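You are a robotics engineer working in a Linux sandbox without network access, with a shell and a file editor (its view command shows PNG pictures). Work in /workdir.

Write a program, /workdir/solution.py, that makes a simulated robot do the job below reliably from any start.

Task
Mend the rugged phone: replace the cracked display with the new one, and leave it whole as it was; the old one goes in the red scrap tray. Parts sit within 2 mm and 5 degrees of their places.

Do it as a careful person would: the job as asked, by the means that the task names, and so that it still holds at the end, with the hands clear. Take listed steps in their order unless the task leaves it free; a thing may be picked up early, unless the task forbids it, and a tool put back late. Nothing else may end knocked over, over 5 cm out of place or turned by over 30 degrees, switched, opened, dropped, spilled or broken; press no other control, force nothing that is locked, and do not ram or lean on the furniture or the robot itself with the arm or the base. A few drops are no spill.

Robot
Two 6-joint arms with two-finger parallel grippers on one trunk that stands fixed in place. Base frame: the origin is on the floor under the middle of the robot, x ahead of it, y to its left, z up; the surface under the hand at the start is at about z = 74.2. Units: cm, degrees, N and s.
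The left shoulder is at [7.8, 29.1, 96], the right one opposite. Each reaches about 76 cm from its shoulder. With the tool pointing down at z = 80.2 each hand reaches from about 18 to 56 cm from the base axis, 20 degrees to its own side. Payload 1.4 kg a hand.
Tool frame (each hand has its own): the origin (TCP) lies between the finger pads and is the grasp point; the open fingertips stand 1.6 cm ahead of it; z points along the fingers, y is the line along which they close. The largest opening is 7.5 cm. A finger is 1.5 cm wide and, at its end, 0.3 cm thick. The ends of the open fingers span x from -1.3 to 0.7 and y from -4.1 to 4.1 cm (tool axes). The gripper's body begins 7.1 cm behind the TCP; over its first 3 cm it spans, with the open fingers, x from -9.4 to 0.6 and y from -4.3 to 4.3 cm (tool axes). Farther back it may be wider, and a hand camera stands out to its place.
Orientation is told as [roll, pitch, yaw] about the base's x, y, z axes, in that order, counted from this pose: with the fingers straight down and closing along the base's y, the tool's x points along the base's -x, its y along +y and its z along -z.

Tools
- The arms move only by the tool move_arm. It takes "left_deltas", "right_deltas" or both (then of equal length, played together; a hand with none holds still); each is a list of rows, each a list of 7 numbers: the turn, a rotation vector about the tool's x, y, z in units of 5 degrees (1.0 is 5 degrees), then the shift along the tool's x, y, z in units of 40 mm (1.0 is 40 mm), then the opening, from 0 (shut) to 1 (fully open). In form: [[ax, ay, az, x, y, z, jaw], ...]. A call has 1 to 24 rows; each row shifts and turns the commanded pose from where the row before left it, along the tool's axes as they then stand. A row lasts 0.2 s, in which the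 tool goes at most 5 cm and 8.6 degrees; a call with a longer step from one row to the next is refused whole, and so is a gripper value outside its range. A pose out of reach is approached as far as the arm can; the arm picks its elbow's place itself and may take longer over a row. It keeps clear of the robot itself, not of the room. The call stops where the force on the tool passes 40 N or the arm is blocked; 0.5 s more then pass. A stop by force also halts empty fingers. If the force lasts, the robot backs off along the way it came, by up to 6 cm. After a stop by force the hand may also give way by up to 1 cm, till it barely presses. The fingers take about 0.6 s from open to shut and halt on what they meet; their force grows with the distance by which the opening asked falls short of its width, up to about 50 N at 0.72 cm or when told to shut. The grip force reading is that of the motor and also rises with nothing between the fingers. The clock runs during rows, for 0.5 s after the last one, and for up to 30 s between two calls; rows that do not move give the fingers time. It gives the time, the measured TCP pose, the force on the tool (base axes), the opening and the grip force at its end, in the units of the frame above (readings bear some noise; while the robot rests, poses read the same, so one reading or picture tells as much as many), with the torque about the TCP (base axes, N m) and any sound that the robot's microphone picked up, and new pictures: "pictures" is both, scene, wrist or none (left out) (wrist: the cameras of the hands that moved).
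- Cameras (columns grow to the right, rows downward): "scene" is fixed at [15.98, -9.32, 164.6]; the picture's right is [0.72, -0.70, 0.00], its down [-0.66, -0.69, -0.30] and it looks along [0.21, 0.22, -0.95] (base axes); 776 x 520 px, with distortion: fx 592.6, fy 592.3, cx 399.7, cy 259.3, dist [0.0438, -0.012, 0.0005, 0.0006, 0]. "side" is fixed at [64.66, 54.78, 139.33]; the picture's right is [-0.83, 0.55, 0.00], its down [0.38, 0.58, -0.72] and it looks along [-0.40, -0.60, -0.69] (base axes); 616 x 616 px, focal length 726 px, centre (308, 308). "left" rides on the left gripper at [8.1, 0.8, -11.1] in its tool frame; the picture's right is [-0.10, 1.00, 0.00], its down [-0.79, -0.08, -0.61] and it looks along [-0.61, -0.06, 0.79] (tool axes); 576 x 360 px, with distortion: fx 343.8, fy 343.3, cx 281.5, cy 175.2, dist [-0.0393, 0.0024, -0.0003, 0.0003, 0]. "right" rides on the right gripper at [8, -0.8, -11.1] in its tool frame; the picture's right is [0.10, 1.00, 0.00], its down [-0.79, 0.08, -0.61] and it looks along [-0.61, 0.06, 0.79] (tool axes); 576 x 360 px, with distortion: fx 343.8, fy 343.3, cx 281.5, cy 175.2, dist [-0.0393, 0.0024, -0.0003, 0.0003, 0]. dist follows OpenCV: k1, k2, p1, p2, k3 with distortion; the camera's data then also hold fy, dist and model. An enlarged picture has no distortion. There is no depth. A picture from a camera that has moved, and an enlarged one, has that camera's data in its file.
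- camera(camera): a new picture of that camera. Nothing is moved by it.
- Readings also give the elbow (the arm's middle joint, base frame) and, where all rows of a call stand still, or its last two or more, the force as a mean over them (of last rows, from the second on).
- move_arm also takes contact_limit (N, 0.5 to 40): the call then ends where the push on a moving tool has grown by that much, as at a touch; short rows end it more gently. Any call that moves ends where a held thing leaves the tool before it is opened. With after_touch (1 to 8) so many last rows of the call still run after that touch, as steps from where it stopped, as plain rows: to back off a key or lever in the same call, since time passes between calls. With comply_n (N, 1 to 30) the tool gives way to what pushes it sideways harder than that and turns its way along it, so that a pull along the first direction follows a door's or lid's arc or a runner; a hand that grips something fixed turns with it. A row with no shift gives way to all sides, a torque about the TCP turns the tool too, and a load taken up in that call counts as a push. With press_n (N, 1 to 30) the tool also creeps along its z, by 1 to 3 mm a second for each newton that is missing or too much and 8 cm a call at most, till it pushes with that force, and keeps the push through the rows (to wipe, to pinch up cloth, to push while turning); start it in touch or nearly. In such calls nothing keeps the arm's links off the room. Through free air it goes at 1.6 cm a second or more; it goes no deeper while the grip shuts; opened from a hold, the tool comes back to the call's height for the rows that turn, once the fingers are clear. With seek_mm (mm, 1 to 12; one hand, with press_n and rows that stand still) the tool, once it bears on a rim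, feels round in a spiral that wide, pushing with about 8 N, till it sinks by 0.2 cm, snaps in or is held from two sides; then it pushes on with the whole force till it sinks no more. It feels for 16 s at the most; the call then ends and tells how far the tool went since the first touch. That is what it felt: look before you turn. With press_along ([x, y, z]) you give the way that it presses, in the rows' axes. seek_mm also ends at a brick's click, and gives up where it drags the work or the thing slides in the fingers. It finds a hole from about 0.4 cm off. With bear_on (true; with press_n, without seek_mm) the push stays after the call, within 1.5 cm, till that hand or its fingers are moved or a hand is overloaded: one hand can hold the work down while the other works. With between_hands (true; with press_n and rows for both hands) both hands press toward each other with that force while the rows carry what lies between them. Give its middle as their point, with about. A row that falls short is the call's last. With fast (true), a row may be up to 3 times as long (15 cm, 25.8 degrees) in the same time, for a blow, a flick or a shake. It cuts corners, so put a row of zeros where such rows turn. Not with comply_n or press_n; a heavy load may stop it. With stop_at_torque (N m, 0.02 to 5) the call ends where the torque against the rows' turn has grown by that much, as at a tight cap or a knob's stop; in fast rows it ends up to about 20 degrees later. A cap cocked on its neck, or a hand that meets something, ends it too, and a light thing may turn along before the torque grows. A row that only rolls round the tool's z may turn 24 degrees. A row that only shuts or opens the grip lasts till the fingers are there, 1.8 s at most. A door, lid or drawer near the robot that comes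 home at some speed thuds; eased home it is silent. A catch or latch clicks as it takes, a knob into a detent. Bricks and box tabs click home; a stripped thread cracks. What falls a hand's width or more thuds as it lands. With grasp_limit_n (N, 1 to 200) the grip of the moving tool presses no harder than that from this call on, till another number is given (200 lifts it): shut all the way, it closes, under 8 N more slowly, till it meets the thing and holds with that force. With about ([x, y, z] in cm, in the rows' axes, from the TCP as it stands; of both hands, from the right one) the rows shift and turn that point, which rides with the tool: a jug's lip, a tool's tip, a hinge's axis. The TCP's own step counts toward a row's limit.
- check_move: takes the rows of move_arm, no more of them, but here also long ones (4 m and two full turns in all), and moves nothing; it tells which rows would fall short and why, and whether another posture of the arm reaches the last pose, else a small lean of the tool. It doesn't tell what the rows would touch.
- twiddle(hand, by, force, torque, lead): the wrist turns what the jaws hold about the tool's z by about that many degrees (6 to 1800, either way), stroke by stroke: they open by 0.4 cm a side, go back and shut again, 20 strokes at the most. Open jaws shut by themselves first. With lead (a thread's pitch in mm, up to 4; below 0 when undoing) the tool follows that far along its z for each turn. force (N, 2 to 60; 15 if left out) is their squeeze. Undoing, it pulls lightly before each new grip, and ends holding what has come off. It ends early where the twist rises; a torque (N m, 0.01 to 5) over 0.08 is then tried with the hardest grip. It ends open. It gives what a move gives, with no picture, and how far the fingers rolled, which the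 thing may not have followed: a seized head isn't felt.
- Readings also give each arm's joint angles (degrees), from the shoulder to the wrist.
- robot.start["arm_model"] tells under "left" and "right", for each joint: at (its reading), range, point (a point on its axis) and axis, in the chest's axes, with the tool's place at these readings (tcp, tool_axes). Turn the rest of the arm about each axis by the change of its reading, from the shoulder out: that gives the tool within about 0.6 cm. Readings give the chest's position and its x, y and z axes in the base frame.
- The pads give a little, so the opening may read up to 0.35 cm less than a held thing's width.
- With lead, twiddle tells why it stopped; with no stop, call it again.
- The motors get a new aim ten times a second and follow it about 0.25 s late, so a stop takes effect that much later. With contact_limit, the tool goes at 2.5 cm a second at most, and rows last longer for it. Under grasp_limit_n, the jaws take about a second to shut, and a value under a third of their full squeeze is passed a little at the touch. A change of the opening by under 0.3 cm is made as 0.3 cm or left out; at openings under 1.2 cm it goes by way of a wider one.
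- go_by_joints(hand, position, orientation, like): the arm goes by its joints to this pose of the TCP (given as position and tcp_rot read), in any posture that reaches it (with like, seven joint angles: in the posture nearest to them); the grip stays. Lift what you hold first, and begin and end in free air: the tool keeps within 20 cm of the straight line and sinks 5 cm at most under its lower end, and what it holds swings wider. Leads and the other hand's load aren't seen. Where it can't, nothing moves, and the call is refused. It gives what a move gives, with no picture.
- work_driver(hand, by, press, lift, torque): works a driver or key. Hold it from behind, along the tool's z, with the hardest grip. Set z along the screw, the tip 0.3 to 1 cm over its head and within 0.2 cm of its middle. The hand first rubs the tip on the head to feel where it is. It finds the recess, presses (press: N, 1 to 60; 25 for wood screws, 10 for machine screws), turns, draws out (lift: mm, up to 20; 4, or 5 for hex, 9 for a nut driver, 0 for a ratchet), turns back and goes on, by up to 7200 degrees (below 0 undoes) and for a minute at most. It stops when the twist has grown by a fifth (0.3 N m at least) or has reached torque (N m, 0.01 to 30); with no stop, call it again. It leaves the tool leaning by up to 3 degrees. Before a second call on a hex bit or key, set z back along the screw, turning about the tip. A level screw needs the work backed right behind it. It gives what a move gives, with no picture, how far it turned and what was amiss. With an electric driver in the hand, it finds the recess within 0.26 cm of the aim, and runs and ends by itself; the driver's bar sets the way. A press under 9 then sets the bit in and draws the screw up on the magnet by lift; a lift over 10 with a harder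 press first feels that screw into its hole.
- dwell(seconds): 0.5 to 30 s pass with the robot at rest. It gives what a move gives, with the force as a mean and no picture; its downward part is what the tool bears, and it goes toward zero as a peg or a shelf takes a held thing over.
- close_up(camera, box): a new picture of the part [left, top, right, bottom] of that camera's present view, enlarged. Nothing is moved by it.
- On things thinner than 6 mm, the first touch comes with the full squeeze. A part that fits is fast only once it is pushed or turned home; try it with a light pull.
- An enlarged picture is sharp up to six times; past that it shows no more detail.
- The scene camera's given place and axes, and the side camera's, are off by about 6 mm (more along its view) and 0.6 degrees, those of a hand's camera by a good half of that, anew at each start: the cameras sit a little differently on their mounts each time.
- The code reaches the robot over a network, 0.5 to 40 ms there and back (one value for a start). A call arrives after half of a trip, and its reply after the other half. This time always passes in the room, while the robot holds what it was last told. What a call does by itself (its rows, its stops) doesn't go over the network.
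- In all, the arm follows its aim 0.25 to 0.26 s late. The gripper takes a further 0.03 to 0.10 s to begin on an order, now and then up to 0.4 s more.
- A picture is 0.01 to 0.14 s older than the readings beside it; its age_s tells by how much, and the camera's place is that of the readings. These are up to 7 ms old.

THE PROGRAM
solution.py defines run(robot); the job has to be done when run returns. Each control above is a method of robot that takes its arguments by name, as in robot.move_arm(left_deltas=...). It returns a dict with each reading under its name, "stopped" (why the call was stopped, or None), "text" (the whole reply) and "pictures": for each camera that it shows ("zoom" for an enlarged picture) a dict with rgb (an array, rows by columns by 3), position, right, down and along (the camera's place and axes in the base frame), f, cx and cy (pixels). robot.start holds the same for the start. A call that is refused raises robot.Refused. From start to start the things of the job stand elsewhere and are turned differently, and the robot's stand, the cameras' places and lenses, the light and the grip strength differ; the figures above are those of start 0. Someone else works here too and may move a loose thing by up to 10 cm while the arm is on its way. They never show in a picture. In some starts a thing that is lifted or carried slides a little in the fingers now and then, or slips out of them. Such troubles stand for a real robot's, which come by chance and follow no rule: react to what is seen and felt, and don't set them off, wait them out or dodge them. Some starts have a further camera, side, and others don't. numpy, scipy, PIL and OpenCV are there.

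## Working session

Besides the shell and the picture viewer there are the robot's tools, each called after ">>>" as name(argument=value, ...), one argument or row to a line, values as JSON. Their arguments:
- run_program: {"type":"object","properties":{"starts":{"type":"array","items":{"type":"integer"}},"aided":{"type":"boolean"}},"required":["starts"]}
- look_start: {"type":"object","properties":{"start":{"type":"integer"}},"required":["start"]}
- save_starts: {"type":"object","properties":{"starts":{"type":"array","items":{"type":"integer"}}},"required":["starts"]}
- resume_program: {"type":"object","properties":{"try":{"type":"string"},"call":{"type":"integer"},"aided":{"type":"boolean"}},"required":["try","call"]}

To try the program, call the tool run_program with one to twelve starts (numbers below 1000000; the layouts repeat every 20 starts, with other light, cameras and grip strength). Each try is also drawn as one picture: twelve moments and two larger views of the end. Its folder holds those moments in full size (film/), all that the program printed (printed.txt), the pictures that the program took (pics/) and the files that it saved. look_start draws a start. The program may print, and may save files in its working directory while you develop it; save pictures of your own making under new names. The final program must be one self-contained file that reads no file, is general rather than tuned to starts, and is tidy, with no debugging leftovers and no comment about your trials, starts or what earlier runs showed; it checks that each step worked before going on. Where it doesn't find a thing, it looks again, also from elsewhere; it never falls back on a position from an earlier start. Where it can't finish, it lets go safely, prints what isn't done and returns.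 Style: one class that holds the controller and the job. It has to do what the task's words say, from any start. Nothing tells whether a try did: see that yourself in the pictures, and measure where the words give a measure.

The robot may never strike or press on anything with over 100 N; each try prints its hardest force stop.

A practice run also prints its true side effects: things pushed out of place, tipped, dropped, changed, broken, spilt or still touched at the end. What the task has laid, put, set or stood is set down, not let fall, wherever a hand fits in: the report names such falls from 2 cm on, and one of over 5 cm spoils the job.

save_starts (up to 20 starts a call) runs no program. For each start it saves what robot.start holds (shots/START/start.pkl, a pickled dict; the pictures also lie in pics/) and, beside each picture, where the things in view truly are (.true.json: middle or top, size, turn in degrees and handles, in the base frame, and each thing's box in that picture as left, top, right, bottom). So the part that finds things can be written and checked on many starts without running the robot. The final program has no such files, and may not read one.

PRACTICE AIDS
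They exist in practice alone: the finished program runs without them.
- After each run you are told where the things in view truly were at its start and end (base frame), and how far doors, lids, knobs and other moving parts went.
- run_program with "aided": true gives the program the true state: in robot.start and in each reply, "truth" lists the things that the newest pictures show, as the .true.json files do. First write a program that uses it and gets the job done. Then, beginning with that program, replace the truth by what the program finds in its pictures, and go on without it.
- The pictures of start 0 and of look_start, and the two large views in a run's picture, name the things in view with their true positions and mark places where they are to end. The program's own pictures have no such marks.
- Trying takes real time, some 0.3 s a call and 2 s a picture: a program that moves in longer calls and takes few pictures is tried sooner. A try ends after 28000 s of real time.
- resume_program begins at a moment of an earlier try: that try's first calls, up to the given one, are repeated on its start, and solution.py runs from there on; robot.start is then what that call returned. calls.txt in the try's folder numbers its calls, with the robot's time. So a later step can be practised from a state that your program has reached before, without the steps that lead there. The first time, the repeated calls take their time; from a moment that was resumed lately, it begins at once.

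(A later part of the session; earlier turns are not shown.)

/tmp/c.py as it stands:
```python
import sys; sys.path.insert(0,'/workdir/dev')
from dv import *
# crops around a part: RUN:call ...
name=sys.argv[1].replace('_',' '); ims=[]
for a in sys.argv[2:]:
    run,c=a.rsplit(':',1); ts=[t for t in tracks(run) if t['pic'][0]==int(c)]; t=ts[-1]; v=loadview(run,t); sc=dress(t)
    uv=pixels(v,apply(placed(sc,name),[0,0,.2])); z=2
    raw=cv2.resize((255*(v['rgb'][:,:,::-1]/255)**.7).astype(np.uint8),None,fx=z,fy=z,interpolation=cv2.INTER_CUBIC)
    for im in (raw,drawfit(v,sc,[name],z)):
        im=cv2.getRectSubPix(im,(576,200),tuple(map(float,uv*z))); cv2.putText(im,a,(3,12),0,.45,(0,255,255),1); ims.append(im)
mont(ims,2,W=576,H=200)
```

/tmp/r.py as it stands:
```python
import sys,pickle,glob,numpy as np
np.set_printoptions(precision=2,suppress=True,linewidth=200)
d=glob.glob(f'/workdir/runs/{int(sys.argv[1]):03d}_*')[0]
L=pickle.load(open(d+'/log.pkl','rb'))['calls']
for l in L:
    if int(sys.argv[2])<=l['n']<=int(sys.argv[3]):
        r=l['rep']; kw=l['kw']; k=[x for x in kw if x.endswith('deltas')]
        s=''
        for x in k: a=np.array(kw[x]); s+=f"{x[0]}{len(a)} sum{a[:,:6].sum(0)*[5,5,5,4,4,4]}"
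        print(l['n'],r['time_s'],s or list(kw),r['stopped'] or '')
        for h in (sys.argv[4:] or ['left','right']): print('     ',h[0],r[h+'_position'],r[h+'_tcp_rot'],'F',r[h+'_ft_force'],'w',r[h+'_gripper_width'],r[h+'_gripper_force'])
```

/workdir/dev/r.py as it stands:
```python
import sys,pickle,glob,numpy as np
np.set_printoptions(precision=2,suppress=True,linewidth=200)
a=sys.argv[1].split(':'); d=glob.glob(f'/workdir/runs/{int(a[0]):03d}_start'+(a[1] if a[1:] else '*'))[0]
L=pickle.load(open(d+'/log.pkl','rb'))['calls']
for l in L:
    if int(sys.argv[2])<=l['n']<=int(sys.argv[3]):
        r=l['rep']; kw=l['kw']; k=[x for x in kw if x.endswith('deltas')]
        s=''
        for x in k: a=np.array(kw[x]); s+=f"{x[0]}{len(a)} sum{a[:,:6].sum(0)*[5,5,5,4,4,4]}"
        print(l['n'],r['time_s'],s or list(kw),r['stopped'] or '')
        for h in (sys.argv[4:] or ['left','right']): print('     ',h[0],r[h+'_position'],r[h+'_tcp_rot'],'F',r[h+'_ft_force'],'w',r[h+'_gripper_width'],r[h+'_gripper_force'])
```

```bash
cd /workdir; grep -v " see " runs/059_start96/dev.txt | cut -c1-190 | awk -F'[][]' '($2>=80 && $2<=143) || ($2>=336 && $2<=680)'; echo; grep -v " see " runs/059_start97/dev.txt | cut -c1-170 | tail -32
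```

```text
[80]   lay grey bumper [44.4  22.   74.2  -0.52] -> [44.21 22.2  74.26 -0.89]
[80] =====  orange bumper t=124
[84]   plan_pull orange bumper at 0.0 lean 0 hold 2.8 strength 9.1 q [ 49.  45. 126. -52. 101.  58.] apart 2.3
[85] STOPPED stopped in row 15 (right hand): the force on the tool passed its limit at 40 N (the readings are from after the stop) (hand on the robot's body); the commanded pose is now the m
[87] TROUBLE in command stopped in row 15 (right hand): the force on the tool passed its limit at 40 N (the readings are from after the stop) (hand on the robot's body); the commanded pose i
[89] REACH as the arm can: row 1 (row 1: the arm would meet the robot's body; short by 1.6 cm and 3.0 degrees)
[92] TROUBLE in command a pose was out of reach of the right arm
[98]   plan_pull orange bumper at 0.0 lean 0 hold 2.8 strength 9.4 q [ 46.  43. 124. -37.  96. 100.] apart 2.4
[120]   grasp orange bumper w=6.55 lean 0 held [ 0.06  0.   -0.01 -0.21  0.04 -0.  ]
[125] HEARD pop
[126]   hold_down tip [3.35 0.99 3.06] want [2.81 0.3  2.95] F [-3.2, -2.7, 4.8]
[143]   lay orange bumper [30.   34.6  74.2  -0.52] -> [29.72 34.64 73.88 -1.47]
[143] =====  bezel t=223
[336]   sits new display True [-0.03  0.03 -0.    0.   -0.   -0.07] [] TRUE [38.0, 9.5, 76.8] [76.6, 77.1] t0
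[336] =====  far bracket t=449
[355]   grasp far bracket w=4.3 lean 10 held [-0.    0.    0.01 -0.11  0.14  0.  ]
[357]   measure_hold far bracket [0.38 0.   1.73]
[366]   align far bracket (0, 0.3) -> [-0.01  0.32]
[367]   lower far bracket [-0.04  0.34  0.11  0.08  0.1   0.  ]
[368]   feel far bracket [ 0.02  0.3   0.33 -0.02 -0.19  0.04] hold [ 0.23 -0.01  1.93] TRUE [43.8, 9.8, 77.4] [77.2, 77.6] t0
[373]   align far bracket [0. 0.] -> [ 0.04 -0.01]
[374]   lower far bracket [-0.08  0.05  0.04 -0.58  0.66  0.35]
[375]   sits far bracket True [-0.04 -0.01  0.19 -0.59  0.42  0.44] [0] TRUE [43.8, 9.5, 77.3] [77.1, 77.5] t1
[379]   sits far bracket True [-0.13 -0.01  0.14  0.06 -0.02 -0.81] [] TRUE [43.8, 9.5, 77.1] [76.7, 77.5] t26
[379] =====  near bracket t=485
[392]   grasp near bracket w=4.3 lean -0 held [-0.17  0.   -0.06  0.32  0.21  0.  ]
[394]   measure_hold near bracket [-0.17  0.    1.74]
[400]   align near bracket (0, 0.3) -> [-0.05  0.23]
[401]   lower near bracket [-0.09  0.27  0.28  0.22 -0.03 -0.26]
[402]   feel near bracket [-0.04  0.28  0.33  0.27 -0.12 -0.22] hold [-0.16  0.    1.73] TRUE [31.9, 9.8, 77.3] [77.1, 77.5] t1
[409]   align near bracket [0. 0.] -> [ 0.04 -0.02]
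[410]   lower near bracket [-0.09  0.07 -0.05  0.2   0.58  0.2 ]
[411]   sits near bracket True [-0.03  0.04  0.01  0.15  0.74  0.24] [0] TRUE [31.9, 9.6, 76.9] [76.7, 77.2] t1
[415]   sits near bracket True [-0.09  0.05  0.06 -0.01  0.01  0.52] [] TRUE [31.9, 9.6, 76.9] [76.7, 77.1] t0
[415] =====  bezel t=517
[429]   grasp bezel w=5.92 lean 1 held [ 0.07  0.    0.03  0.59 -0.13  0.  ]
[431]   measure_hold bezel [-4.    0.01  1.74]
[443]   align bezel [-0.11  0.  ] -> [-0.07 -0.04]
[444]   lower bezel [-0.11 -0.01 -0.06 -0.2   0.18 -0.09]
[445]   sits bezel True [-0.05 -0.01  0.11 -0.21 -0.21 -0.07] [0] TRUE [37.9, 9.5, 77.1] [76.6, 77.6] t1
[449]   sits bezel True [-0.02 -0.02  0.12 -0.11 -0.37 -0.06] [] TRUE [37.9, 9.5, 77.1] [76.6, 77.6] t1
[450]   grip w=5.03
[465]   press bezel False [-0.02 -0.02  0.12 -0.11 -0.37 -0.06]
[466] TROUBLE in mount the bezel did not snap in
[482]   grasp bezel w=5.92 lean -0 held [-0.02  0.   -0.12  0.24  0.12  0.  ]
[499]   lay bezel [33.6  -1.4  74.2  -0.52] -> [33.52 -1.23 74.52 -0.44]
[503]   sits far bracket False [-0.21  0.05  0.13  0.02 -0.02 -0.16] [] TRUE [43.7, 9.5, 77.1] [76.7, 77.5] t26
[506]   sits far bracket False [-0.21  0.04  0.14  0.02 -0.02 -0.07] [] TRUE [43.7, 9.5, 77.1] [76.7, 77.5] t26
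[518]   grasp far bracket w=4.3 lean -0 held [ 0.04  0.    0.02  0.48 -0.26 -0.  ]
[523]   measure_hold far bracket [0.24 0.01 1.28]
[523] TROUBLE in fit the far bracket is askew in the fingers
[539]   lay far bracket [28.2  25.   74.2  -0.52] -> [28.63 25.02 73.85  0.74]
[552]   grasp far bracket w=4.3 lean 0 held [-0.02 -0.   -0.05  0.06  0.27  0.  ]
[554]   measure_hold far bracket [0.32 0.   1.76]
[562]   align far bracket (0, 0.3) -> [0.02 0.29]
[563]   lower far bracket [-0.07  0.31  0.22  0.76 -0.35  0.09]
[564]   feel far bracket [ 0.07  0.32  0.33  0.8  -0.63  0.15] hold [0.3  0.   1.79] TRUE [44.0, 9.8, 77.3] [77.1, 77.5] t2
[567]   align far bracket [0. 0.] -> [ 0.03 -0.01]
[568]   lower far bracket [-0.06  0.03  0.15  0.03  0.25 -0.  ]
[569]   sits far bracket True [ 0.09 -0.    0.07  0.07  0.12  0.04] [0] TRUE [43.9, 9.5, 77.2] [76.9, 77.4] t1
[571]   align far bracket (0, 0.3) -> [-0.1  0.2]
[572]   lower far bracket [-0.18  0.24  0.27  0.05 -0.05 -0.34]
[573]   feel far bracket [ 0.02  0.24  0.33 -0.03 -0.21 -0.33] hold [ 0.11 -0.02  2.03] TRUE [43.7, 9.8, 77.5] [77.3, 77.7] t1
[578]   align far bracket [0. 0.] -> [-0.01  0.03]
[579]   lower far bracket [-0.14  0.1  -0.06 -0.19  0.54 -0.1 ]
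[580]   sits far bracket True [-0.11  0.1   0.06 -0.23  0.52 -0.18] [0] TRUE [43.6, 9.6, 77.3] [77.1, 77.5] t0
[584]   sits far bracket False [-0.17  0.08  0.09 -0.   -0.03 -0.32] [] TRUE [43.6, 9.6, 77.2] [77.1, 77.4] t1
[584] TROUBLE in check_seat the far bracket does not sit in its seat
[590]   sits far bracket False [-0.35  0.13  0.36 -0.03 -0.06  0.05] [] TRUE [43.6, 9.6, 77.2] [77.1, 77.4] t1
[594]   sits far bracket False [-0.37  0.13  0.4  -0.02 -0.08  0.07] [] TRUE [43.6, 9.6, 77.2] [77.1, 77.4] t1
[606]   grasp far bracket w=4.3 lean -0 held [ 0.09  0.    0.03 -0.51 -0.04 -0.  ]
[610]   measure_hold far bracket [ 0.3  -0.    1.74]
[619]   align far bracket (0, 0.3) -> [0.09 0.26]
[620]   lower far bracket [ 0.    0.3   0.19  0.57 -0.15  0.08]
[621]   feel far bracket [ 0.14  0.27  0.33  0.41 -0.45  0.22] hold [0.25 0.   1.75] TRUE [44.0, 9.8, 77.3] [77.1, 77.5] t1
[627]   align far bracket [0. 0.] -> [-0.02  0.04]
[628]   lower far bracket [-0.06  0.06  0.14 -0.37  0.08 -0.26]
[629]   sits far bracket True [ 0.01  0.04  0.21 -0.39 -0.05 -0.25] [0] TRUE [43.9, 9.5, 77.1] [76.9, 77.3] t1
[633]   sits far bracket True [-0.07  0.03  0.06  0.02 -0.04 -0.25] [] TRUE [43.9, 9.5, 76.9] [76.7, 77.1] t0
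[636]   sits near bracket True [-0.02  0.04  0.05  0.01  0.01  0.17] [] TRUE [32.0, 9.5, 76.9] [76.7, 77.1] t0
[649]   grasp bezel w=5.92 lean 0 held [ 0.08  0.   -0.03  0.04 -0.   -0.  ]
[651]   measure_hold bezel [-4.02  0.    1.68]
[658]   align bezel [-0.05  0.  ] -> [-0.08  0.02]
[659]   lower bezel [-0.14  0.04 -0.01  0.44  0.24  0.2 ]
[660]   sits bezel True [-0.04  0.05  0.13  0.44 -0.24  0.27] [0] TRUE [37.9, 9.5, 77.1] [76.7, 77.4] t0
[664]   sits bezel True [-0.04  0.04  0.11  0.03  0.18  0.23] [] TRUE [37.9, 9.5, 77.1] [76.7, 77.4] t0
[665]   grip w=5.05
[677] HEARD snap
[678]   press bezel True [-0.04  0.04  0.11  0.03  0.18  0.23]
[680]   sits bezel True [ 0.  0.  0.  0. -0.  0.] [] TRUE [38.0, 9.5, 77.0] [76.6, 77.3] t0
[680] =====  orange bumper t=774

[163] HEARD pop
[181]   lay bezel [40.8  -2.   74.2   0.08] -> [40.54 -1.85 74.25  0.05]
[181] =====  near bracket t=295
[193]   grasp near bracket w=4.3 lean 0 held [ 0.05  0.   -0.1  -0.18 -0.08 -0.  ]
[196] STOPPED stopped in row 17 (left hand): the held thing left the tool; the commanded pose is now the measured one
[198] TROUBLE in command stopped in row 17 (left hand): the held thing left the tool; the commanded pose is now the measured one
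[198]   lose near bracket [32.94 31.48 74.2   0.01]
[205]    TRUTH near bracket [49.0, 9.5, 76.9] yaw -90.0 tilt 0
[205]    TRUTH near bracket [33.2, 31.5, 74.4] yaw -86.0 tilt 0
[205]   seek near bracket [32.64 30.4  74.22  4.29] tilt [0.02 1.84]
[211]    TRUTH near bracket [49.0, 9.5, 76.9] yaw -90.0 tilt 0
[211]    TRUTH near bracket [33.2, 31.5, 74.4] yaw -86.0 tilt 0
[213]    TRUTH near bracket [49.0, 9.5, 76.9] yaw -90.0 tilt 0
[213]    TRUTH near bracket [33.2, 31.5, 74.4] yaw -86.0 tilt 0
[217]    TRUTH near bracket [49.0, 9.5, 76.9] yaw -90.0 tilt 0
[217]    TRUTH near bracket [33.2, 31.5, 74.4] yaw -86.0 tilt 0
[219]   grasp near bracket w=4.3 lean 2 held [-0.    0.   -0.05 -0.28  0.12 -0.  ]
[231]   lay near bracket [33.   31.6  74.2   0.08] -> [32.82 31.66 74.13 -1.05]
[231] =====  far bracket t=346
[250]   grasp far bracket w=4.3 lean 5 held [ 0.12  0.   -0.01 -0.05 -0.49 -0.  ]
[262]   lay far bracket [36.6  35.2  74.2   0.08] -> [36.58 35.43 74.22 -1.18]
[262] ===== scrap cracked display t=378
[264] TROUBLE in glide the right arm cannot reach that far
[266] TROUBLE in glide the right arm cannot reach that far
[268] TROUBLE in glide the right arm cannot reach that far
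[270] TROUBLE in glide the right arm cannot reach that far
[272] TROUBLE in glide the right arm cannot reach that far
[274] TROUBLE in glide the right arm cannot reach that far
[276] TROUBLE in glide the right arm cannot reach that far
[278] TROUBLE in glide the right arm cannot reach that far
[280] TROUBLE in glide the right arm cannot reach that far
[280] ===== withdraw t=394
```

```bash
cd /workdir; grep -v " see " runs/059_start89/dev.txt | cut -c1-170 | awk -F'[][]' '($2>=339 && $2<=891)' | grep -v "align\|CHECK"; rm -f /tmp/a.png; python3 /tmp/c.py far_bracket 59:96:357 59:96:368 59:96:375 59:96:379 59:96:573 59:96:580 59:96:584 59:96:633
```

```text
[339]   sits new display True [-0.03  0.03 -0.    0.   -0.   -0.34] [] TRUE [37.9, 14.5, 76.8] [76.6, 77.1] t0
[339] =====  far bracket t=449
[358]   grasp far bracket w=4.3 lean -0 held [ 0.06  0.    0.03 -0.06  0.34 -0.  ]
[360]   measure_hold far bracket [0.22 0.   1.73]
[366]   lower far bracket [-0.25  0.33  0.1   0.15  0.27 -0.19]
[367]   feel far bracket [-0.04  0.28  0.33  0.   -0.33 -0.12] hold [0.18 0.01 1.72] TRUE [43.9, 14.8, 77.3] [77.0, 77.5] t1
[371]   lower far bracket [ 0.09  0.01  0.33  0.33 -0.5   0.32]
[372]   sits far bracket False [ 0.01  0.2   0.31  0.74 -0.44  0.17] [0] TRUE [43.9, 14.7, 77.3] [77.1, 77.4] t0
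[380]   lower far bracket [ 0.04 -0.03  0.12  0.12 -0.34  0.38]
[381]   sits far bracket False [ 0.22 -0.11  0.34 -0.07 -0.77  0.34] [0] TRUE [44.1, 14.4, 77.3] [77.1, 77.5] t1
[387]   lower far bracket [-0.09  0.09 -0.16  0.38  0.18 -0.25]
[388]   sits far bracket True [ 0.04  0.05  0.08  0.31 -0.07 -0.25] [0] TRUE [43.9, 14.6, 77.0] [76.8, 77.2] t1
[392]   sits far bracket True [-0.07  0.04  0.09  0.03 -0.03 -0.63] [] TRUE [43.9, 14.6, 76.9] [76.7, 77.1] t0
[392] =====  near bracket t=492
[408]   grasp near bracket w=4.3 lean -0 held [-0.1   0.   -0.14  0.03  0.12 -0.  ]
[410]   measure_hold near bracket [-0.3   0.01  1.72]
[416]   lower near bracket [-0.1   0.37  0.16  0.2   0.02  0.33]
[417]   feel near bracket [-0.13  0.34  0.33  0.13  0.06  0.36] hold [-0.33  0.    1.71] TRUE [31.8, 14.9, 77.3] [77.1, 77.5] t1
[425]   lower near bracket [ 0.08 -0.04  0.19 -0.67 -0.06 -0.06]
[426]   sits near bracket False [ 0.2  -0.11  0.36 -0.79 -0.25  0.07] [0] TRUE [32.1, 14.4, 77.3] [77.0, 77.6] t2
[432]   lower near bracket [-0.01 -0.06  0.21 -0.54  0.16  0.13]
[433]   sits near bracket False [ 0.13 -0.16  0.37 -0.81 -0.06  0.13] [0] TRUE [32.0, 14.4, 77.3] [77.0, 77.6] t2
[438]   lower near bracket [-0.04  0.05 -0.08 -0.19  0.42 -0.38]
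[439]   sits near bracket True [ 0.02  0.01  0.04 -0.28  0.46 -0.35] [0] TRUE [31.9, 14.6, 77.0] [76.7, 77.2] t2
[443]   sits near bracket True [-0.05  0.02  0.05  0.03 -0.   -0.66] [] TRUE [31.9, 14.6, 76.9] [76.7, 77.1] t0
[443] =====  bezel t=533
[460]   grasp bezel w=5.92 lean -0 held [-0.03  0.    0.02 -0.12 -0.09 -0.  ]
[462]   measure_hold bezel [-4.2   0.01  1.63]
[476]   lower bezel [-0.23  0.07  0.18  0.2   0.01 -0.16]
[477]   sits bezel False [-0.21 -0.02  0.42  0.03 -0.32 -0.09] [0] TRUE [37.8, 14.5, 77.4] [77.0, 77.8] t0
[481]   lower bezel [-0.11 -0.06  0.3   0.14  0.1  -0.01]
[482]   sits bezel False [-0.14 -0.02  0.45  0.19 -0.08  0.18] [0] TRUE [37.8, 14.5, 77.4] [77.0, 77.8] t0
[486]   lower bezel [-0.14 -0.09  0.32 -0.1   0.12 -0.31]
[487]   sits bezel False [-0.12 -0.11  0.45 -0.09 -0.11 -0.06] [0] TRUE [37.8, 14.4, 77.4] [77.0, 77.8] t0
[491]   lower bezel [-0.13 -0.03  0.36  0.07  0.21 -0.16]
[492]   sits bezel False [-0.13 -0.05  0.44  0.04  0.02  0.2 ] [0] TRUE [37.8, 14.5, 77.4] [77.0, 77.8] t0
[503]   lower bezel [-0.13 -0.03  0.31  0.01  0.37  0.08]
[504]   sits bezel False [-0.13 -0.08  0.45 -0.16  0.14  0.26] [0] TRUE [37.8, 14.5, 77.4] [77.1, 77.8] t0
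[510]   lower bezel [-0.24  0.09  0.14  0.24  0.06 -0.12]
[511]   sits bezel False [ 0.    0.07  0.55  0.16 -0.08 -0.04] [0] TRUE [37.9, 14.6, 77.6] [77.1, 78.0] t1
[514]   lower bezel [-0.19  0.08  0.14  0.12  0.23 -0.05]
[515]   sits bezel False [-0.05 -0.02  0.48 -0.06  0.07 -0.03] [0] TRUE [37.9, 14.5, 77.4] [77.1, 77.8] t0
[524]   lower bezel [-0.15 -0.04  0.29 -0.06  0.41 -0.27]
[525]   sits bezel False [-0.13 -0.06  0.43 -0.08  0.17 -0.42] [0] TRUE [37.8, 14.5, 77.4] [77.0, 77.8] t0
[525] TROUBLE in fit the bezel does not go into its seat
[539]   lay bezel [38.4 38.8 74.2  0.4] -> [38.16 38.9  74.54  0.21]
[543]   sits far bracket True [-0.07  0.05  0.12  0.06 -0.04 -1.12] [] TRUE [44.0, 14.6, 76.9] [76.7, 77.1] t0
[546]   sits near bracket False [-0.34  0.09  0.   -0.01 -0.    0.05] [] TRUE [31.5, 14.6, 77.0] [76.6, 77.5] t34
[549]   sits near bracket False [-0.33  0.08 -0.   -0.01  0.    0.06] [] TRUE [31.5, 14.6, 77.0] [76.6, 77.5] t34
[562]   grasp near bracket w=4.33 lean 0 held [-0.02  0.    0.    0.05  0.48 -0.  ]
[566]   measure_hold near bracket [-0.07  0.01  1.39]
[574]   lower near bracket [ 0.02  0.36  0.36  0.36 -0.46 -0.27]
[575]   feel near bracket [ 0.14  0.28  0.33  0.21 -0.56 -0.21] hold [-0.16 -0.    1.52] TRUE [32.1, 14.8, 77.3] [77.0, 77.5] t7
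[631]   lower near bracket [-0.2   0.07 -0.16  0.67  0.54 -0.14]
[632]   sits near bracket True [-0.11  0.03 -0.02  0.56  0.49 -0.15] [0] TRUE [31.8, 14.6, 77.3] [77.1, 77.5] t2
[636]   lower near bracket [-0.11  0.2   0.03 -0.11 -0.19 -0.12]
[637]   feel near bracket [ 0.01  0.17  0.33 -0.03 -0.35  0.15] hold [-0.35 -0.01  1.72] TRUE [31.9, 14.7, 77.5] [77.3, 77.8] t2
[646]   lower near bracket [-0.27  0.1  -0.05 -0.12  1.1   0.15]
[647]   sits near bracket True [-0.16  0.03  0.08 -0.26  1.01  0.34] [0] TRUE [31.8, 14.6, 77.3] [77.1, 77.5] t3
[651]   lose near bracket [32.41 14.9  77.06  0.08]
[651] TROUBLE in expect the near bracket was not where it had been
[657]    TRUTH near bracket [44.0, 14.6, 76.9] yaw -91.0 tilt 0
[657]   sits far bracket True [-0.07  0.05  0.11  0.08 -0.07 -1.25] [] TRUE [44.0, 14.6, 76.9] [76.7, 77.1] t0
[662]    TRUTH near bracket [31.5, 14.6, 77.0] yaw -90.0 tilt 32
[663]    TRUTH near bracket [44.0, 14.6, 76.9] yaw -91.0 tilt 0
[663]    TRUTH near bracket [31.5, 14.6, 77.0] yaw -90.0 tilt 32
[664]    TRUTH near bracket [44.0, 14.6, 76.9] yaw -91.0 tilt 0
[664]    TRUTH near bracket [31.5, 14.6, 77.0] yaw -90.0 tilt 32
[665]    TRUTH near bracket [44.0, 14.6, 76.9] yaw -91.0 tilt 0
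[665]    TRUTH near bracket [31.5, 14.6, 77.0] yaw -90.0 tilt 32
[666]    TRUTH near bracket [44.0, 14.6, 76.9] yaw -91.0 tilt 0
[666]    TRUTH near bracket [31.5, 14.6, 77.0] yaw -90.0 tilt 32
[670]    TRUTH near bracket [44.0, 14.6, 76.9] yaw -91.0 tilt 0
[670]    TRUTH near bracket [31.5, 14.6, 77.0] yaw -90.0 tilt 32
[671]    TRUTH near bracket [44.0, 14.6, 76.9] yaw -91.0 tilt 0
[671]    TRUTH near bracket [31.5, 14.6, 77.0] yaw -90.0 tilt 32
[672]    TRUTH near bracket [44.0, 14.6, 76.9] yaw -91.0 tilt 0
[672]    TRUTH near bracket [31.5, 14.6, 77.0] yaw -90.0 tilt 32
[673]    TRUTH near bracket [44.0, 14.6, 76.9] yaw -91.0 tilt 0
[673]    TRUTH near bracket [31.5, 14.6, 77.0] yaw -90.0 tilt 32
[674]    TRUTH near bracket [44.0, 14.6, 76.9] yaw -91.0 tilt 0
[674]    TRUTH near bracket [31.5, 14.6, 77.0] yaw -90.0 tilt 32
[674]   seek near bracket [30.37 14.   76.67  0.09] tilt [ -1.95 -15.58]
[679]    TRUTH near bracket [44.0, 14.6, 76.9] yaw -91.0 tilt 0
[679]    TRUTH near bracket [31.5, 14.6, 77.0] yaw -90.0 tilt 32
[681]    TRUTH near bracket [44.0, 14.6, 76.9] yaw -91.0 tilt 0
[681]    TRUTH near bracket [31.5, 14.6, 77.0] yaw -90.0 tilt 32
[683] REACH as the arm can: row 1 (row 1: the arm would meet the robot's body; short by 0.2 cm and 5.0 degrees)
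[685] TROUBLE in grasp a pose was out of reach of the left arm
[692]    TRUTH near bracket [44.0, 14.6, 76.9] yaw -91.0 tilt 0
[692]    TRUTH near bracket [31.5, 14.6, 77.0] yaw -90.0 tilt 32
[692]   sits far bracket True [-0.06  0.05  0.11  0.09 -0.1  -1.25] [] TRUE [44.0, 14.6, 76.9] [76.7, 77.1] t0
[696]    TRUTH near bracket [44.0, 14.6, 76.9] yaw -91.0 tilt 0
[696]    TRUTH near bracket [31.5, 14.6, 77.0] yaw -90.0 tilt 32
[697]    TRUTH near bracket [44.0, 14.6, 76.9] yaw -91.0 tilt 0
[697]    TRUTH near bracket [31.5, 14.6, 77.0] yaw -90.0 tilt 32
[698]    TRUTH near bracket [44.0, 14.6, 76.9] yaw -91.0 tilt 0
[698]    TRUTH near bracket [31.5, 14.6, 77.0] yaw -90.0 tilt 32
[699]    TRUTH near bracket [44.0, 14.6, 76.9] yaw -91.0 tilt 0
[699]    TRUTH near bracket [31.5, 14.6, 77.0] yaw -90.0 tilt 32
[700]    TRUTH near bracket [44.0, 14.6, 76.9] yaw -91.0 tilt 0
[700]    TRUTH near bracket [31.5, 14.6, 77.0] yaw -90.0 tilt 32
[704]    TRUTH near bracket [44.0, 14.6, 76.9] yaw -91.0 tilt 0
[704]    TRUTH near bracket [31.5, 14.6, 77.0] yaw -90.0 tilt 32
[705]    TRUTH near bracket [44.0, 14.6, 76.9] yaw -91.0 tilt 0
[705]    TRUTH near bracket [31.5, 14.6, 77.0] yaw -90.0 tilt 32
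[706]    TRUTH near bracket [44.0, 14.6, 76.9] yaw -91.0 tilt 0
[706]    TRUTH near bracket [31.5, 14.6, 77.0] yaw -90.0 tilt 32
[707]    TRUTH near bracket [44.0, 14.6, 76.9] yaw -91.0 tilt 0
[707]    TRUTH near bracket [31.5, 14.6, 77.0] yaw -90.0 tilt 32
[708]    TRUTH near bracket [44.0, 14.6, 76.9] yaw -91.0 tilt 0
[708]    TRUTH near bracket [31.5, 14.6, 77.0] yaw -90.0 tilt 32
[708]   seek near bracket [30.71 14.12 77.06  0.11] tilt [ -2.93 -41.9 ]
[714]    TRUTH near bracket [44.0, 14.6, 76.9] yaw -91.0 tilt 0
[714]    TRUTH near bracket [31.5, 14.6, 77.0] yaw -90.0 tilt 32
[716]    TRUTH near bracket [44.0, 14.6, 76.9] yaw -91.0 tilt 0
[716]    TRUTH near bracket [31.5, 14.6, 77.0] yaw -90.0 tilt 32
[722]    TRUTH near bracket [44.0, 14.6, 76.9] yaw -91.0 tilt 0
[722]    TRUTH near bracket [31.5, 14.6, 77.0] yaw -90.0 tilt 32
[724]   grasp near bracket w=4.33 lean -42 held [-0.08  0.    0.08  0.1   0.37 -0.  ]
[737]   lose near bracket [27.85 37.65 74.2   0.71]
[737] TROUBLE in expect the near bracket was not where it had been
[743]    TRUTH near bracket [44.0, 14.6, 76.9] yaw -91.0 tilt 0
[743]    TRUTH near bracket [27.7, 35.3, 74.4] yaw -56.0 tilt 0
[743]   sits far bracket True [-0.07  0.05  0.12  0.1  -0.12 -1.28] [] TRUE [44.0, 14.6, 76.9] [76.7, 77.1] t0
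[747]    TRUTH near bracket [44.0, 14.6, 76.9] yaw -91.0 tilt 0
[747]    TRUTH near bracket [27.7, 35.3, 74.4] yaw -56.0 tilt 0
[748]    TRUTH near bracket [44.0, 14.6, 76.9] yaw -91.0 tilt 0
[748]    TRUTH near bracket [27.7, 35.3, 74.4] yaw -56.0 tilt 0
[749]    TRUTH near bracket [44.0, 14.6, 76.9] yaw -91.0 tilt 0
[749]    TRUTH near bracket [27.7, 35.3, 74.4] yaw -56.0 tilt 0
[749]   seek near bracket [28.07 35.6  74.22 33.81] tilt [-0.27 -0.81]
[755]    TRUTH near bracket [44.0, 14.6, 76.9] yaw -91.0 tilt 0
[755]    TRUTH near bracket [27.7, 35.3, 74.4] yaw -56.0 tilt 0
[757]    TRUTH near bracket [44.0, 14.6, 76.9] yaw -91.0 tilt 0
[757]    TRUTH near bracket [27.7, 35.3, 74.4] yaw -56.0 tilt 0
[762]    TRUTH near bracket [44.0, 14.6, 76.9] yaw -91.0 tilt 0
[762]    TRUTH near bracket [27.7, 35.3, 74.4] yaw -56.0 tilt 0
[766]   grasp near bracket w=4.3 lean -1 held [-0.07 -0.    0.04  0.17 -0.18  0.  ]
[780]   lay near bracket [45.6  5.2 74.2  0.4] -> [45.29  5.2  74.5   0.31]
[796]   grasp near bracket w=4.3 lean -0 held [-0.01  0.   -0.04  0.09 -0.14  0.  ]
[798]   measure_hold near bracket [-0.32  0.01  1.65]
[806]   lower near bracket [-0.14  0.28  0.02  0.31 -0.19  0.03]
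[807]   feel near bracket [-0.1   0.26  0.33  0.23 -0.19  0.12] hold [-0.36  0.    1.64] TRUE [31.8, 14.8, 77.3] [77.1, 77.5] t1
[814]   lower near bracket [-0.04  0.05 -0.13  0.07  0.29 -0.42]
[815]   sits near bracket True [ 0.01  0.05  0.02  0.01  0.39 -0.37] [0] TRUE [31.9, 14.6, 77.0] [76.7, 77.2] t1
[819]   sits near bracket True [-0.06  0.05  0.06  0.03  0.   -0.63] [] TRUE [31.9, 14.6, 76.9] [76.7, 77.1] t0
[836]   grasp bezel w=5.92 lean -1 held [-0.12  0.   -0.06 -0.01  0.07 -0.  ]
[838]   measure_hold bezel [-3.94 -0.04  1.74]
[852]   lower bezel [-0.25  0.02  0.18  0.12 -0.05  0.09]
[853]   sits bezel False [-0.26 -0.01  0.4   0.14 -0.21  0.19] [0] TRUE [37.7, 14.5, 77.4] [77.0, 77.8] t1
[857]   lower bezel [-0.02 -0.07  0.32  0.15 -0.17 -0.23]
[858]   sits bezel False [ 0.08 -0.01  0.43  0.27 -0.25 -0.2 ] [0] TRUE [38.0, 14.5, 77.3] [76.8, 77.8] t1
[869]   lower bezel [-0.1   0.06  0.02  0.28  0.33  0.04]
[870]   sits bezel True [-0.02  0.04  0.2   0.16  0.09  0.21] [0] TRUE [37.9, 14.6, 77.1] [76.6, 77.6] t1
[874]   sits bezel True [-0.03  0.04  0.11 -0.02  0.28  0.16] [] TRUE [37.9, 14.6, 77.1] [76.7, 77.4] t0
[875]   grip w=5.04
[888] HEARD snap
[889]   press bezel True [-0.03  0.04  0.11 -0.02  0.28  0.16]
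[891]   sits bezel True [ 0.  0.  0.  0. -0.  0.] [] TRUE [38.0, 14.6, 77.0] [76.6, 77.3] t0
[891] =====  orange bumper t=995
```

View /tmp/a.png

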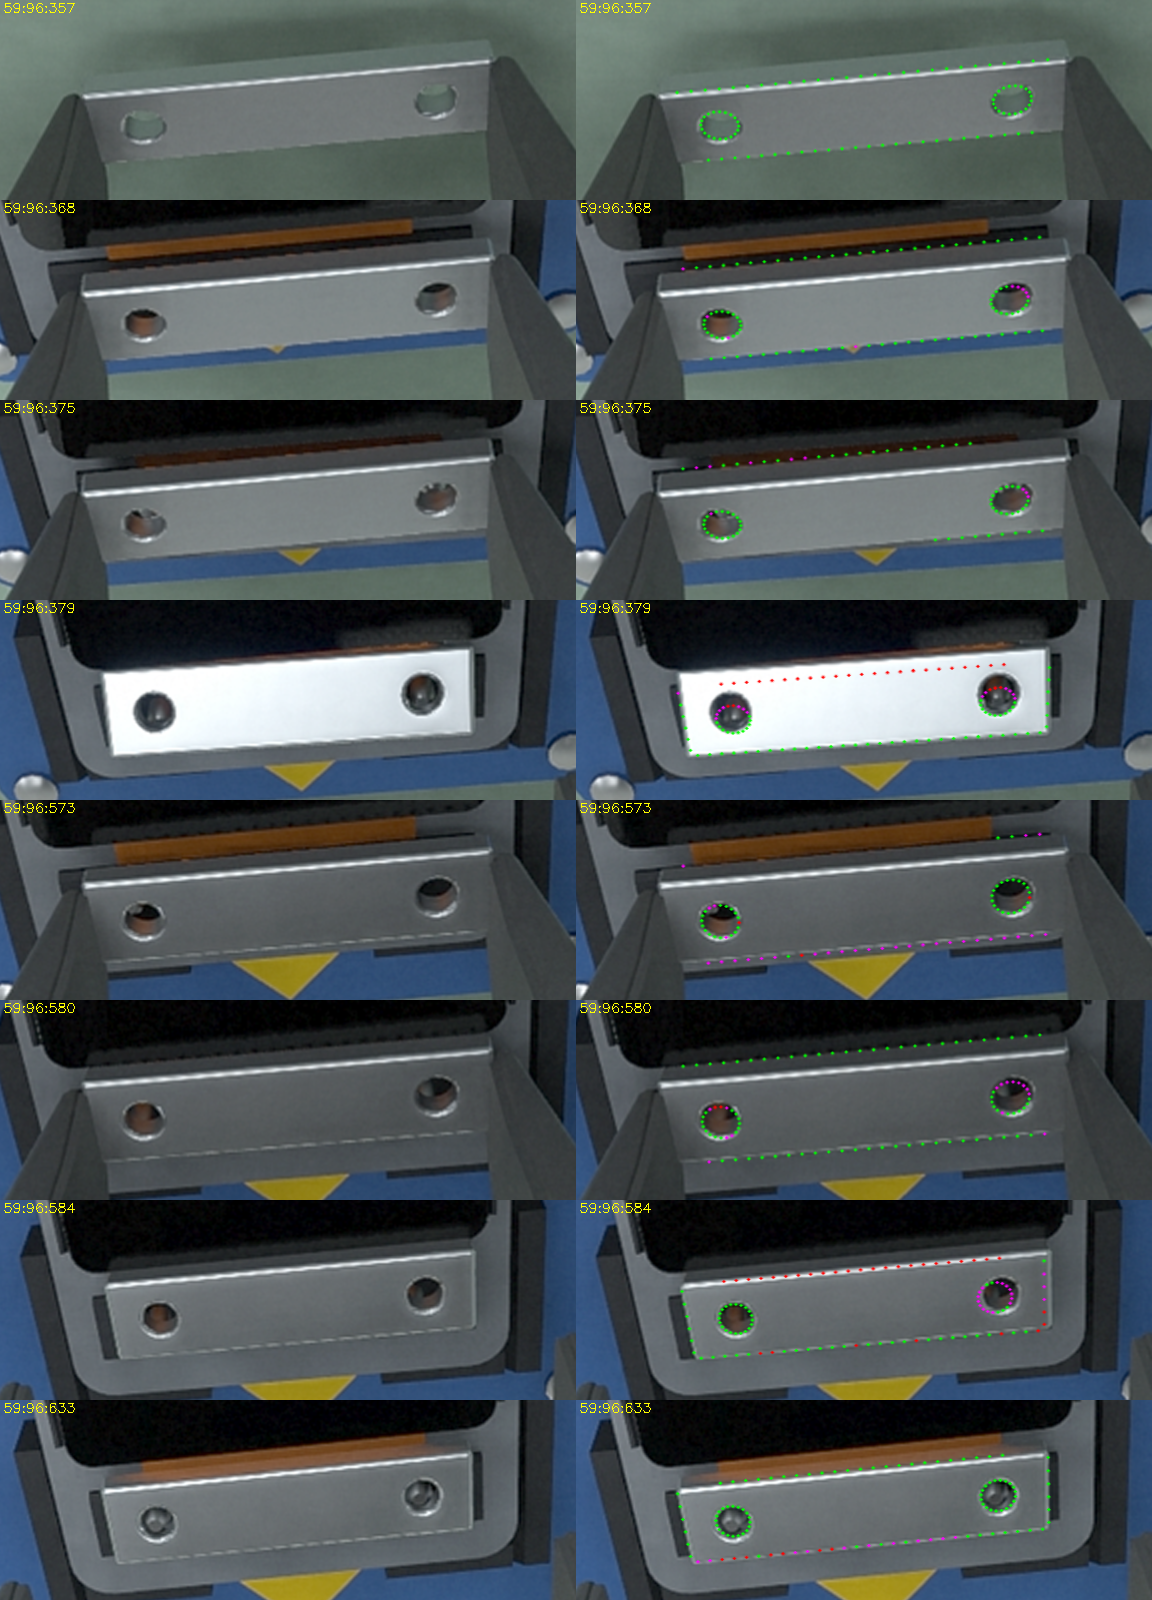

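```bash
cd /workdir; grep -E "^\[(35[7-9]|36[0-9]|37[0-5]|56[2-9]|57[0-9]|580)\]" runs/059_start96/dev.txt | cut -c1-150; python3 dev/r.py 59:96 363 375 left | cut -c1-200;  python3 dev/r.py 59:96 568 573 left | cut -c1-200
```

```text
[357]    see l far bra s0.4 1.00 far b[ 0.04  0.    0.06 -0.03 -0.1   0.03]
[357]   measure_hold far bracket [0.38 0.   1.73]
[361]    see l fixture s1.5 0.88 slack[-0.16 -0.04 -0.26 -0.12 -0.28 -0.35]
[361]    see l far bra s0 0.59
[361]    see l far bra s0.8 0.68 far b[ 0.35 -0.01 -0.33 -0.02  0.12  0.01]
[364]    see l fixture s0 0.87 slack[ 0.04  0.04  0.06 -0.15  0.    0.13]
[364]    see l far bra s0 0.60
[364]    see l far bra s0.8 0.81 far b[ 0.19 -0.01 -0.18  0.02  0.09 -0.06]
[366]    see l fixture s0 0.88 slack[-0.06 -0.03 -0.08  0.06 -0.07 -0.05]
[366]    see l far bra s0 0.82
[366]   align far bracket (0, 0.3) -> [-0.01  0.32]
[367]   lower far bracket [-0.04  0.34  0.11  0.08  0.1   0.  ]
[368]    see l fixture s0 0.96 slack[ 0.1   0.03  0.2  -0.1   0.29  0.05]
[368]    see l far bra s0 0.89
[368]   feel far bracket [ 0.02  0.3   0.33 -0.02 -0.19  0.04] hold [ 0.23 -0.01  1.93] TRUE [43.8, 9.8, 77.4] [77.2, 77.6] t0
[371]    see l fixture s0 0.87 slack[ 0.04 -0.16 -0.06  0.11 -0.17  0.04]
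[371]    see l far bra s0 0.80
[373]    see l fixture s0 0.88 slack[-0.05 -0.03 -0.07  0.01 -0.1   0.1 ]
[373]    see l far bra s0 0.77
[373]   align far bracket [0. 0.] -> [ 0.04 -0.01]
[374]   lower far bracket [-0.08  0.05  0.04 -0.58  0.66  0.35]
[375]    see l fixture s0 0.96 slack[ 0.04  0.07  0.14 -0.    0.24  0.08]
[375]    see l far bra s0 0.87
[375]   sits far bracket True [-0.04 -0.01  0.19 -0.59  0.42  0.44] [0] TRUE [43.8, 9.5, 77.3] [77.1, 77.5] t1
[562]    see l fixture s0 0.98 slack[-0.07 -0.   -0.07  0.01 -0.09  0.06]
[562]    see l far bra s0 0.78
[562]   align far bracket (0, 0.3) -> [0.02 0.29]
[563]   lower far bracket [-0.07  0.31  0.22  0.76 -0.35  0.09]
[564]    see l fixture s0 0.98 slack[ 0.11 -0.01  0.14  0.04  0.28  0.05]
[564]    see l far bra s0 0.95
[564]   feel far bracket [ 0.07  0.32  0.33  0.8  -0.63  0.15] hold [0.3  0.   1.79] TRUE [44.0, 9.8, 77.3] [77.1, 77.5] t2
[567]    see l fixture s0 0.98 slack[-0.03 -0.01 -0.06 -0.03 -0.14 -0.12]
[567]    see l far bra s0 0.75
[567]    see l far bra s0.8 0.88 far b[ 0.07 -0.01 -0.05 -0.03  0.    0.04]
[567]   align far bracket [0. 0.] -> [ 0.03 -0.01]
[568]   lower far bracket [-0.06  0.03  0.15  0.03  0.25 -0.  ]
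[569]    see l fixture s0 0.96 slack[0.04 0.01 0.04 0.02 0.09 0.03]
[569]    see l far bra s0 0.57
[569]    see l far bra s0.8 0.79 far b[ 0.11 -0.02 -0.11  0.02 -0.04  0.  ]
[569]   sits far bracket True [ 0.09 -0.    0.07  0.07  0.12  0.04] [0] TRUE [43.9, 9.5, 77.2] [76.9, 77.4] t1
[571]    see l fixture s0 0.98 slack[-0.11 -0.02 -0.2   0.09 -0.13 -0.06]
[571]    see l far bra s0 0.80
[571]   align far bracket (0, 0.3) -> [-0.1  0.2]
[572]   lower far bracket [-0.18  0.24  0.27  0.05 -0.05 -0.34]
[573]    see l fixture s0 0.97 slack[ 0.11 -0.    0.19 -0.09  0.16  0.01]
[573]    see l far bra s0 0.52
[573]    see l far bra s0.8 0.73 far b[-0.06  0.01  0.07 -0.14 -0.05  0.22]
[573]    see l far bra s0.8 0.71 far b[-0.04  0.01  0.08 -0.07 -3.98  0.12]
[573]   feel far bracket [ 0.02  0.24  0.33 -0.03 -0.21 -0.33] hold [ 0.11 -0.02  2.03] TRUE [43.7, 9.8, 77.5] [77.3, 77.7] t1
[576]    see l fixture s0 0.98 slack[ 0.07 -0.07 -0.02  0.06  0.07  0.29]
[576]    see l far bra s0 0.73
[576]    see l far bra s0.8 0.85 far b[-0.09  0.    0.13 -0.03 -0.02  0.01]
[578]    see l fixture s0 0.98 slack[-0.06 -0.04 -0.09  0.02 -0.12 -0.1 ]
[578]    see l far bra s0 0.69
[578]    see l far bra s0.8 0.84 far b[-0.09  0.    0.13 -0.03 -0.04  0.01]
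[578]   align far bracket [0. 0.] -> [-0.01  0.03]
[579]   lower far bracket [-0.14  0.1  -0.06 -0.19  0.54 -0.1 ]
[580]    see l fixture s0 0.95 slack[ 0.03  0.    0.12 -0.03  0.02 -0.08]
[580]    see l far bra s0 0.68
[580]    see l far bra s0.8 0.85 far b[-0.11  0.01  0.18 -0.04 -0.05  0.04]
[580]   sits far bracket True [-0.11  0.1   0.06 -0.23  0.52 -0.18] [0] TRUE [43.6, 9.6, 77.3] [77.1, 77.5] t0
363 472.5 ['hand', 'position', 'orientation', 'like'] 
      l [44.15, 9.02, 79.83] [-3.1, -13.1, 3.0] F [-1.1, 0.2, -0.1] w 4.3 21.2
365 473.9 ['hand', 'position', 'orientation', 'like'] 
      l [43.91, 9.11, 79.77] [-3.1, -12.9, 3.0] F [5.1, -2.7, -1.3] w 4.3 21.5
367 475.6 l3 sum[-2.03  3.8   0.32  1.54  0.66  2.36] 
      l [43.75, 9.16, 79.21] [-2.9, -12.4, 2.9] F [-1.3, 1.3, 1.1] w 4.3 22.0
369 476.8 l3 sum[ 1.58 -4.19 -0.54 -1.83 -1.29 -3.08] 
      l [44.04, 8.83, 79.89] [-3.2, -13.1, 3.1] F [0.4, 0.8, -3.0] w 4.3 21.3
370 477.6 ['hand', 'position', 'orientation', 'like'] 
      l [43.93, 8.82, 79.7] [-3.4, -12.8, 2.7] F [-1.9, 1.5, 0.6] w 4.3 21.5
372 478.9 ['hand', 'position', 'orientation', 'like'] 
      l [43.88, 8.65, 79.78] [-4.0, -12.5, 3.3] F [-1.3, 0.5, -1.0] w 4.3 21.6
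374 481.0 l5 sum[-2.38  2.25  0.7   1.08  0.94  2.  ] 
      l [43.69, 8.78, 79.05] [-3.5, -11.8, 3.3] F [-1.3, 1.1, 2.3] w 4.3 22.3
568 671.6 l5 sum[-1.35  0.61  0.02  0.24  0.37  1.05] 
      l [44.05, 8.88, 78.77] [-2.6, -2.3, 2.4] F [-0.3, 0.5, 1.4] w 4.3 23.5
570 673.1 l3 sum[ 2.18 -4.42  0.39 -1.25  0.03 -3.32] 
      l [44.2, 9.11, 79.75] [-3.0, -3.3, 2.2] F [4.6, -3.4, -1.5] w 4.3 22.9
572 674.7 l4 sum[-2.03  3.78 -0.08  1.37  0.29  2.62] 
      l [43.92, 9.18, 79.17] [-2.7, -2.6, 2.1] F [-1.9, 1.1, 1.8] w 4.3 22.8
```

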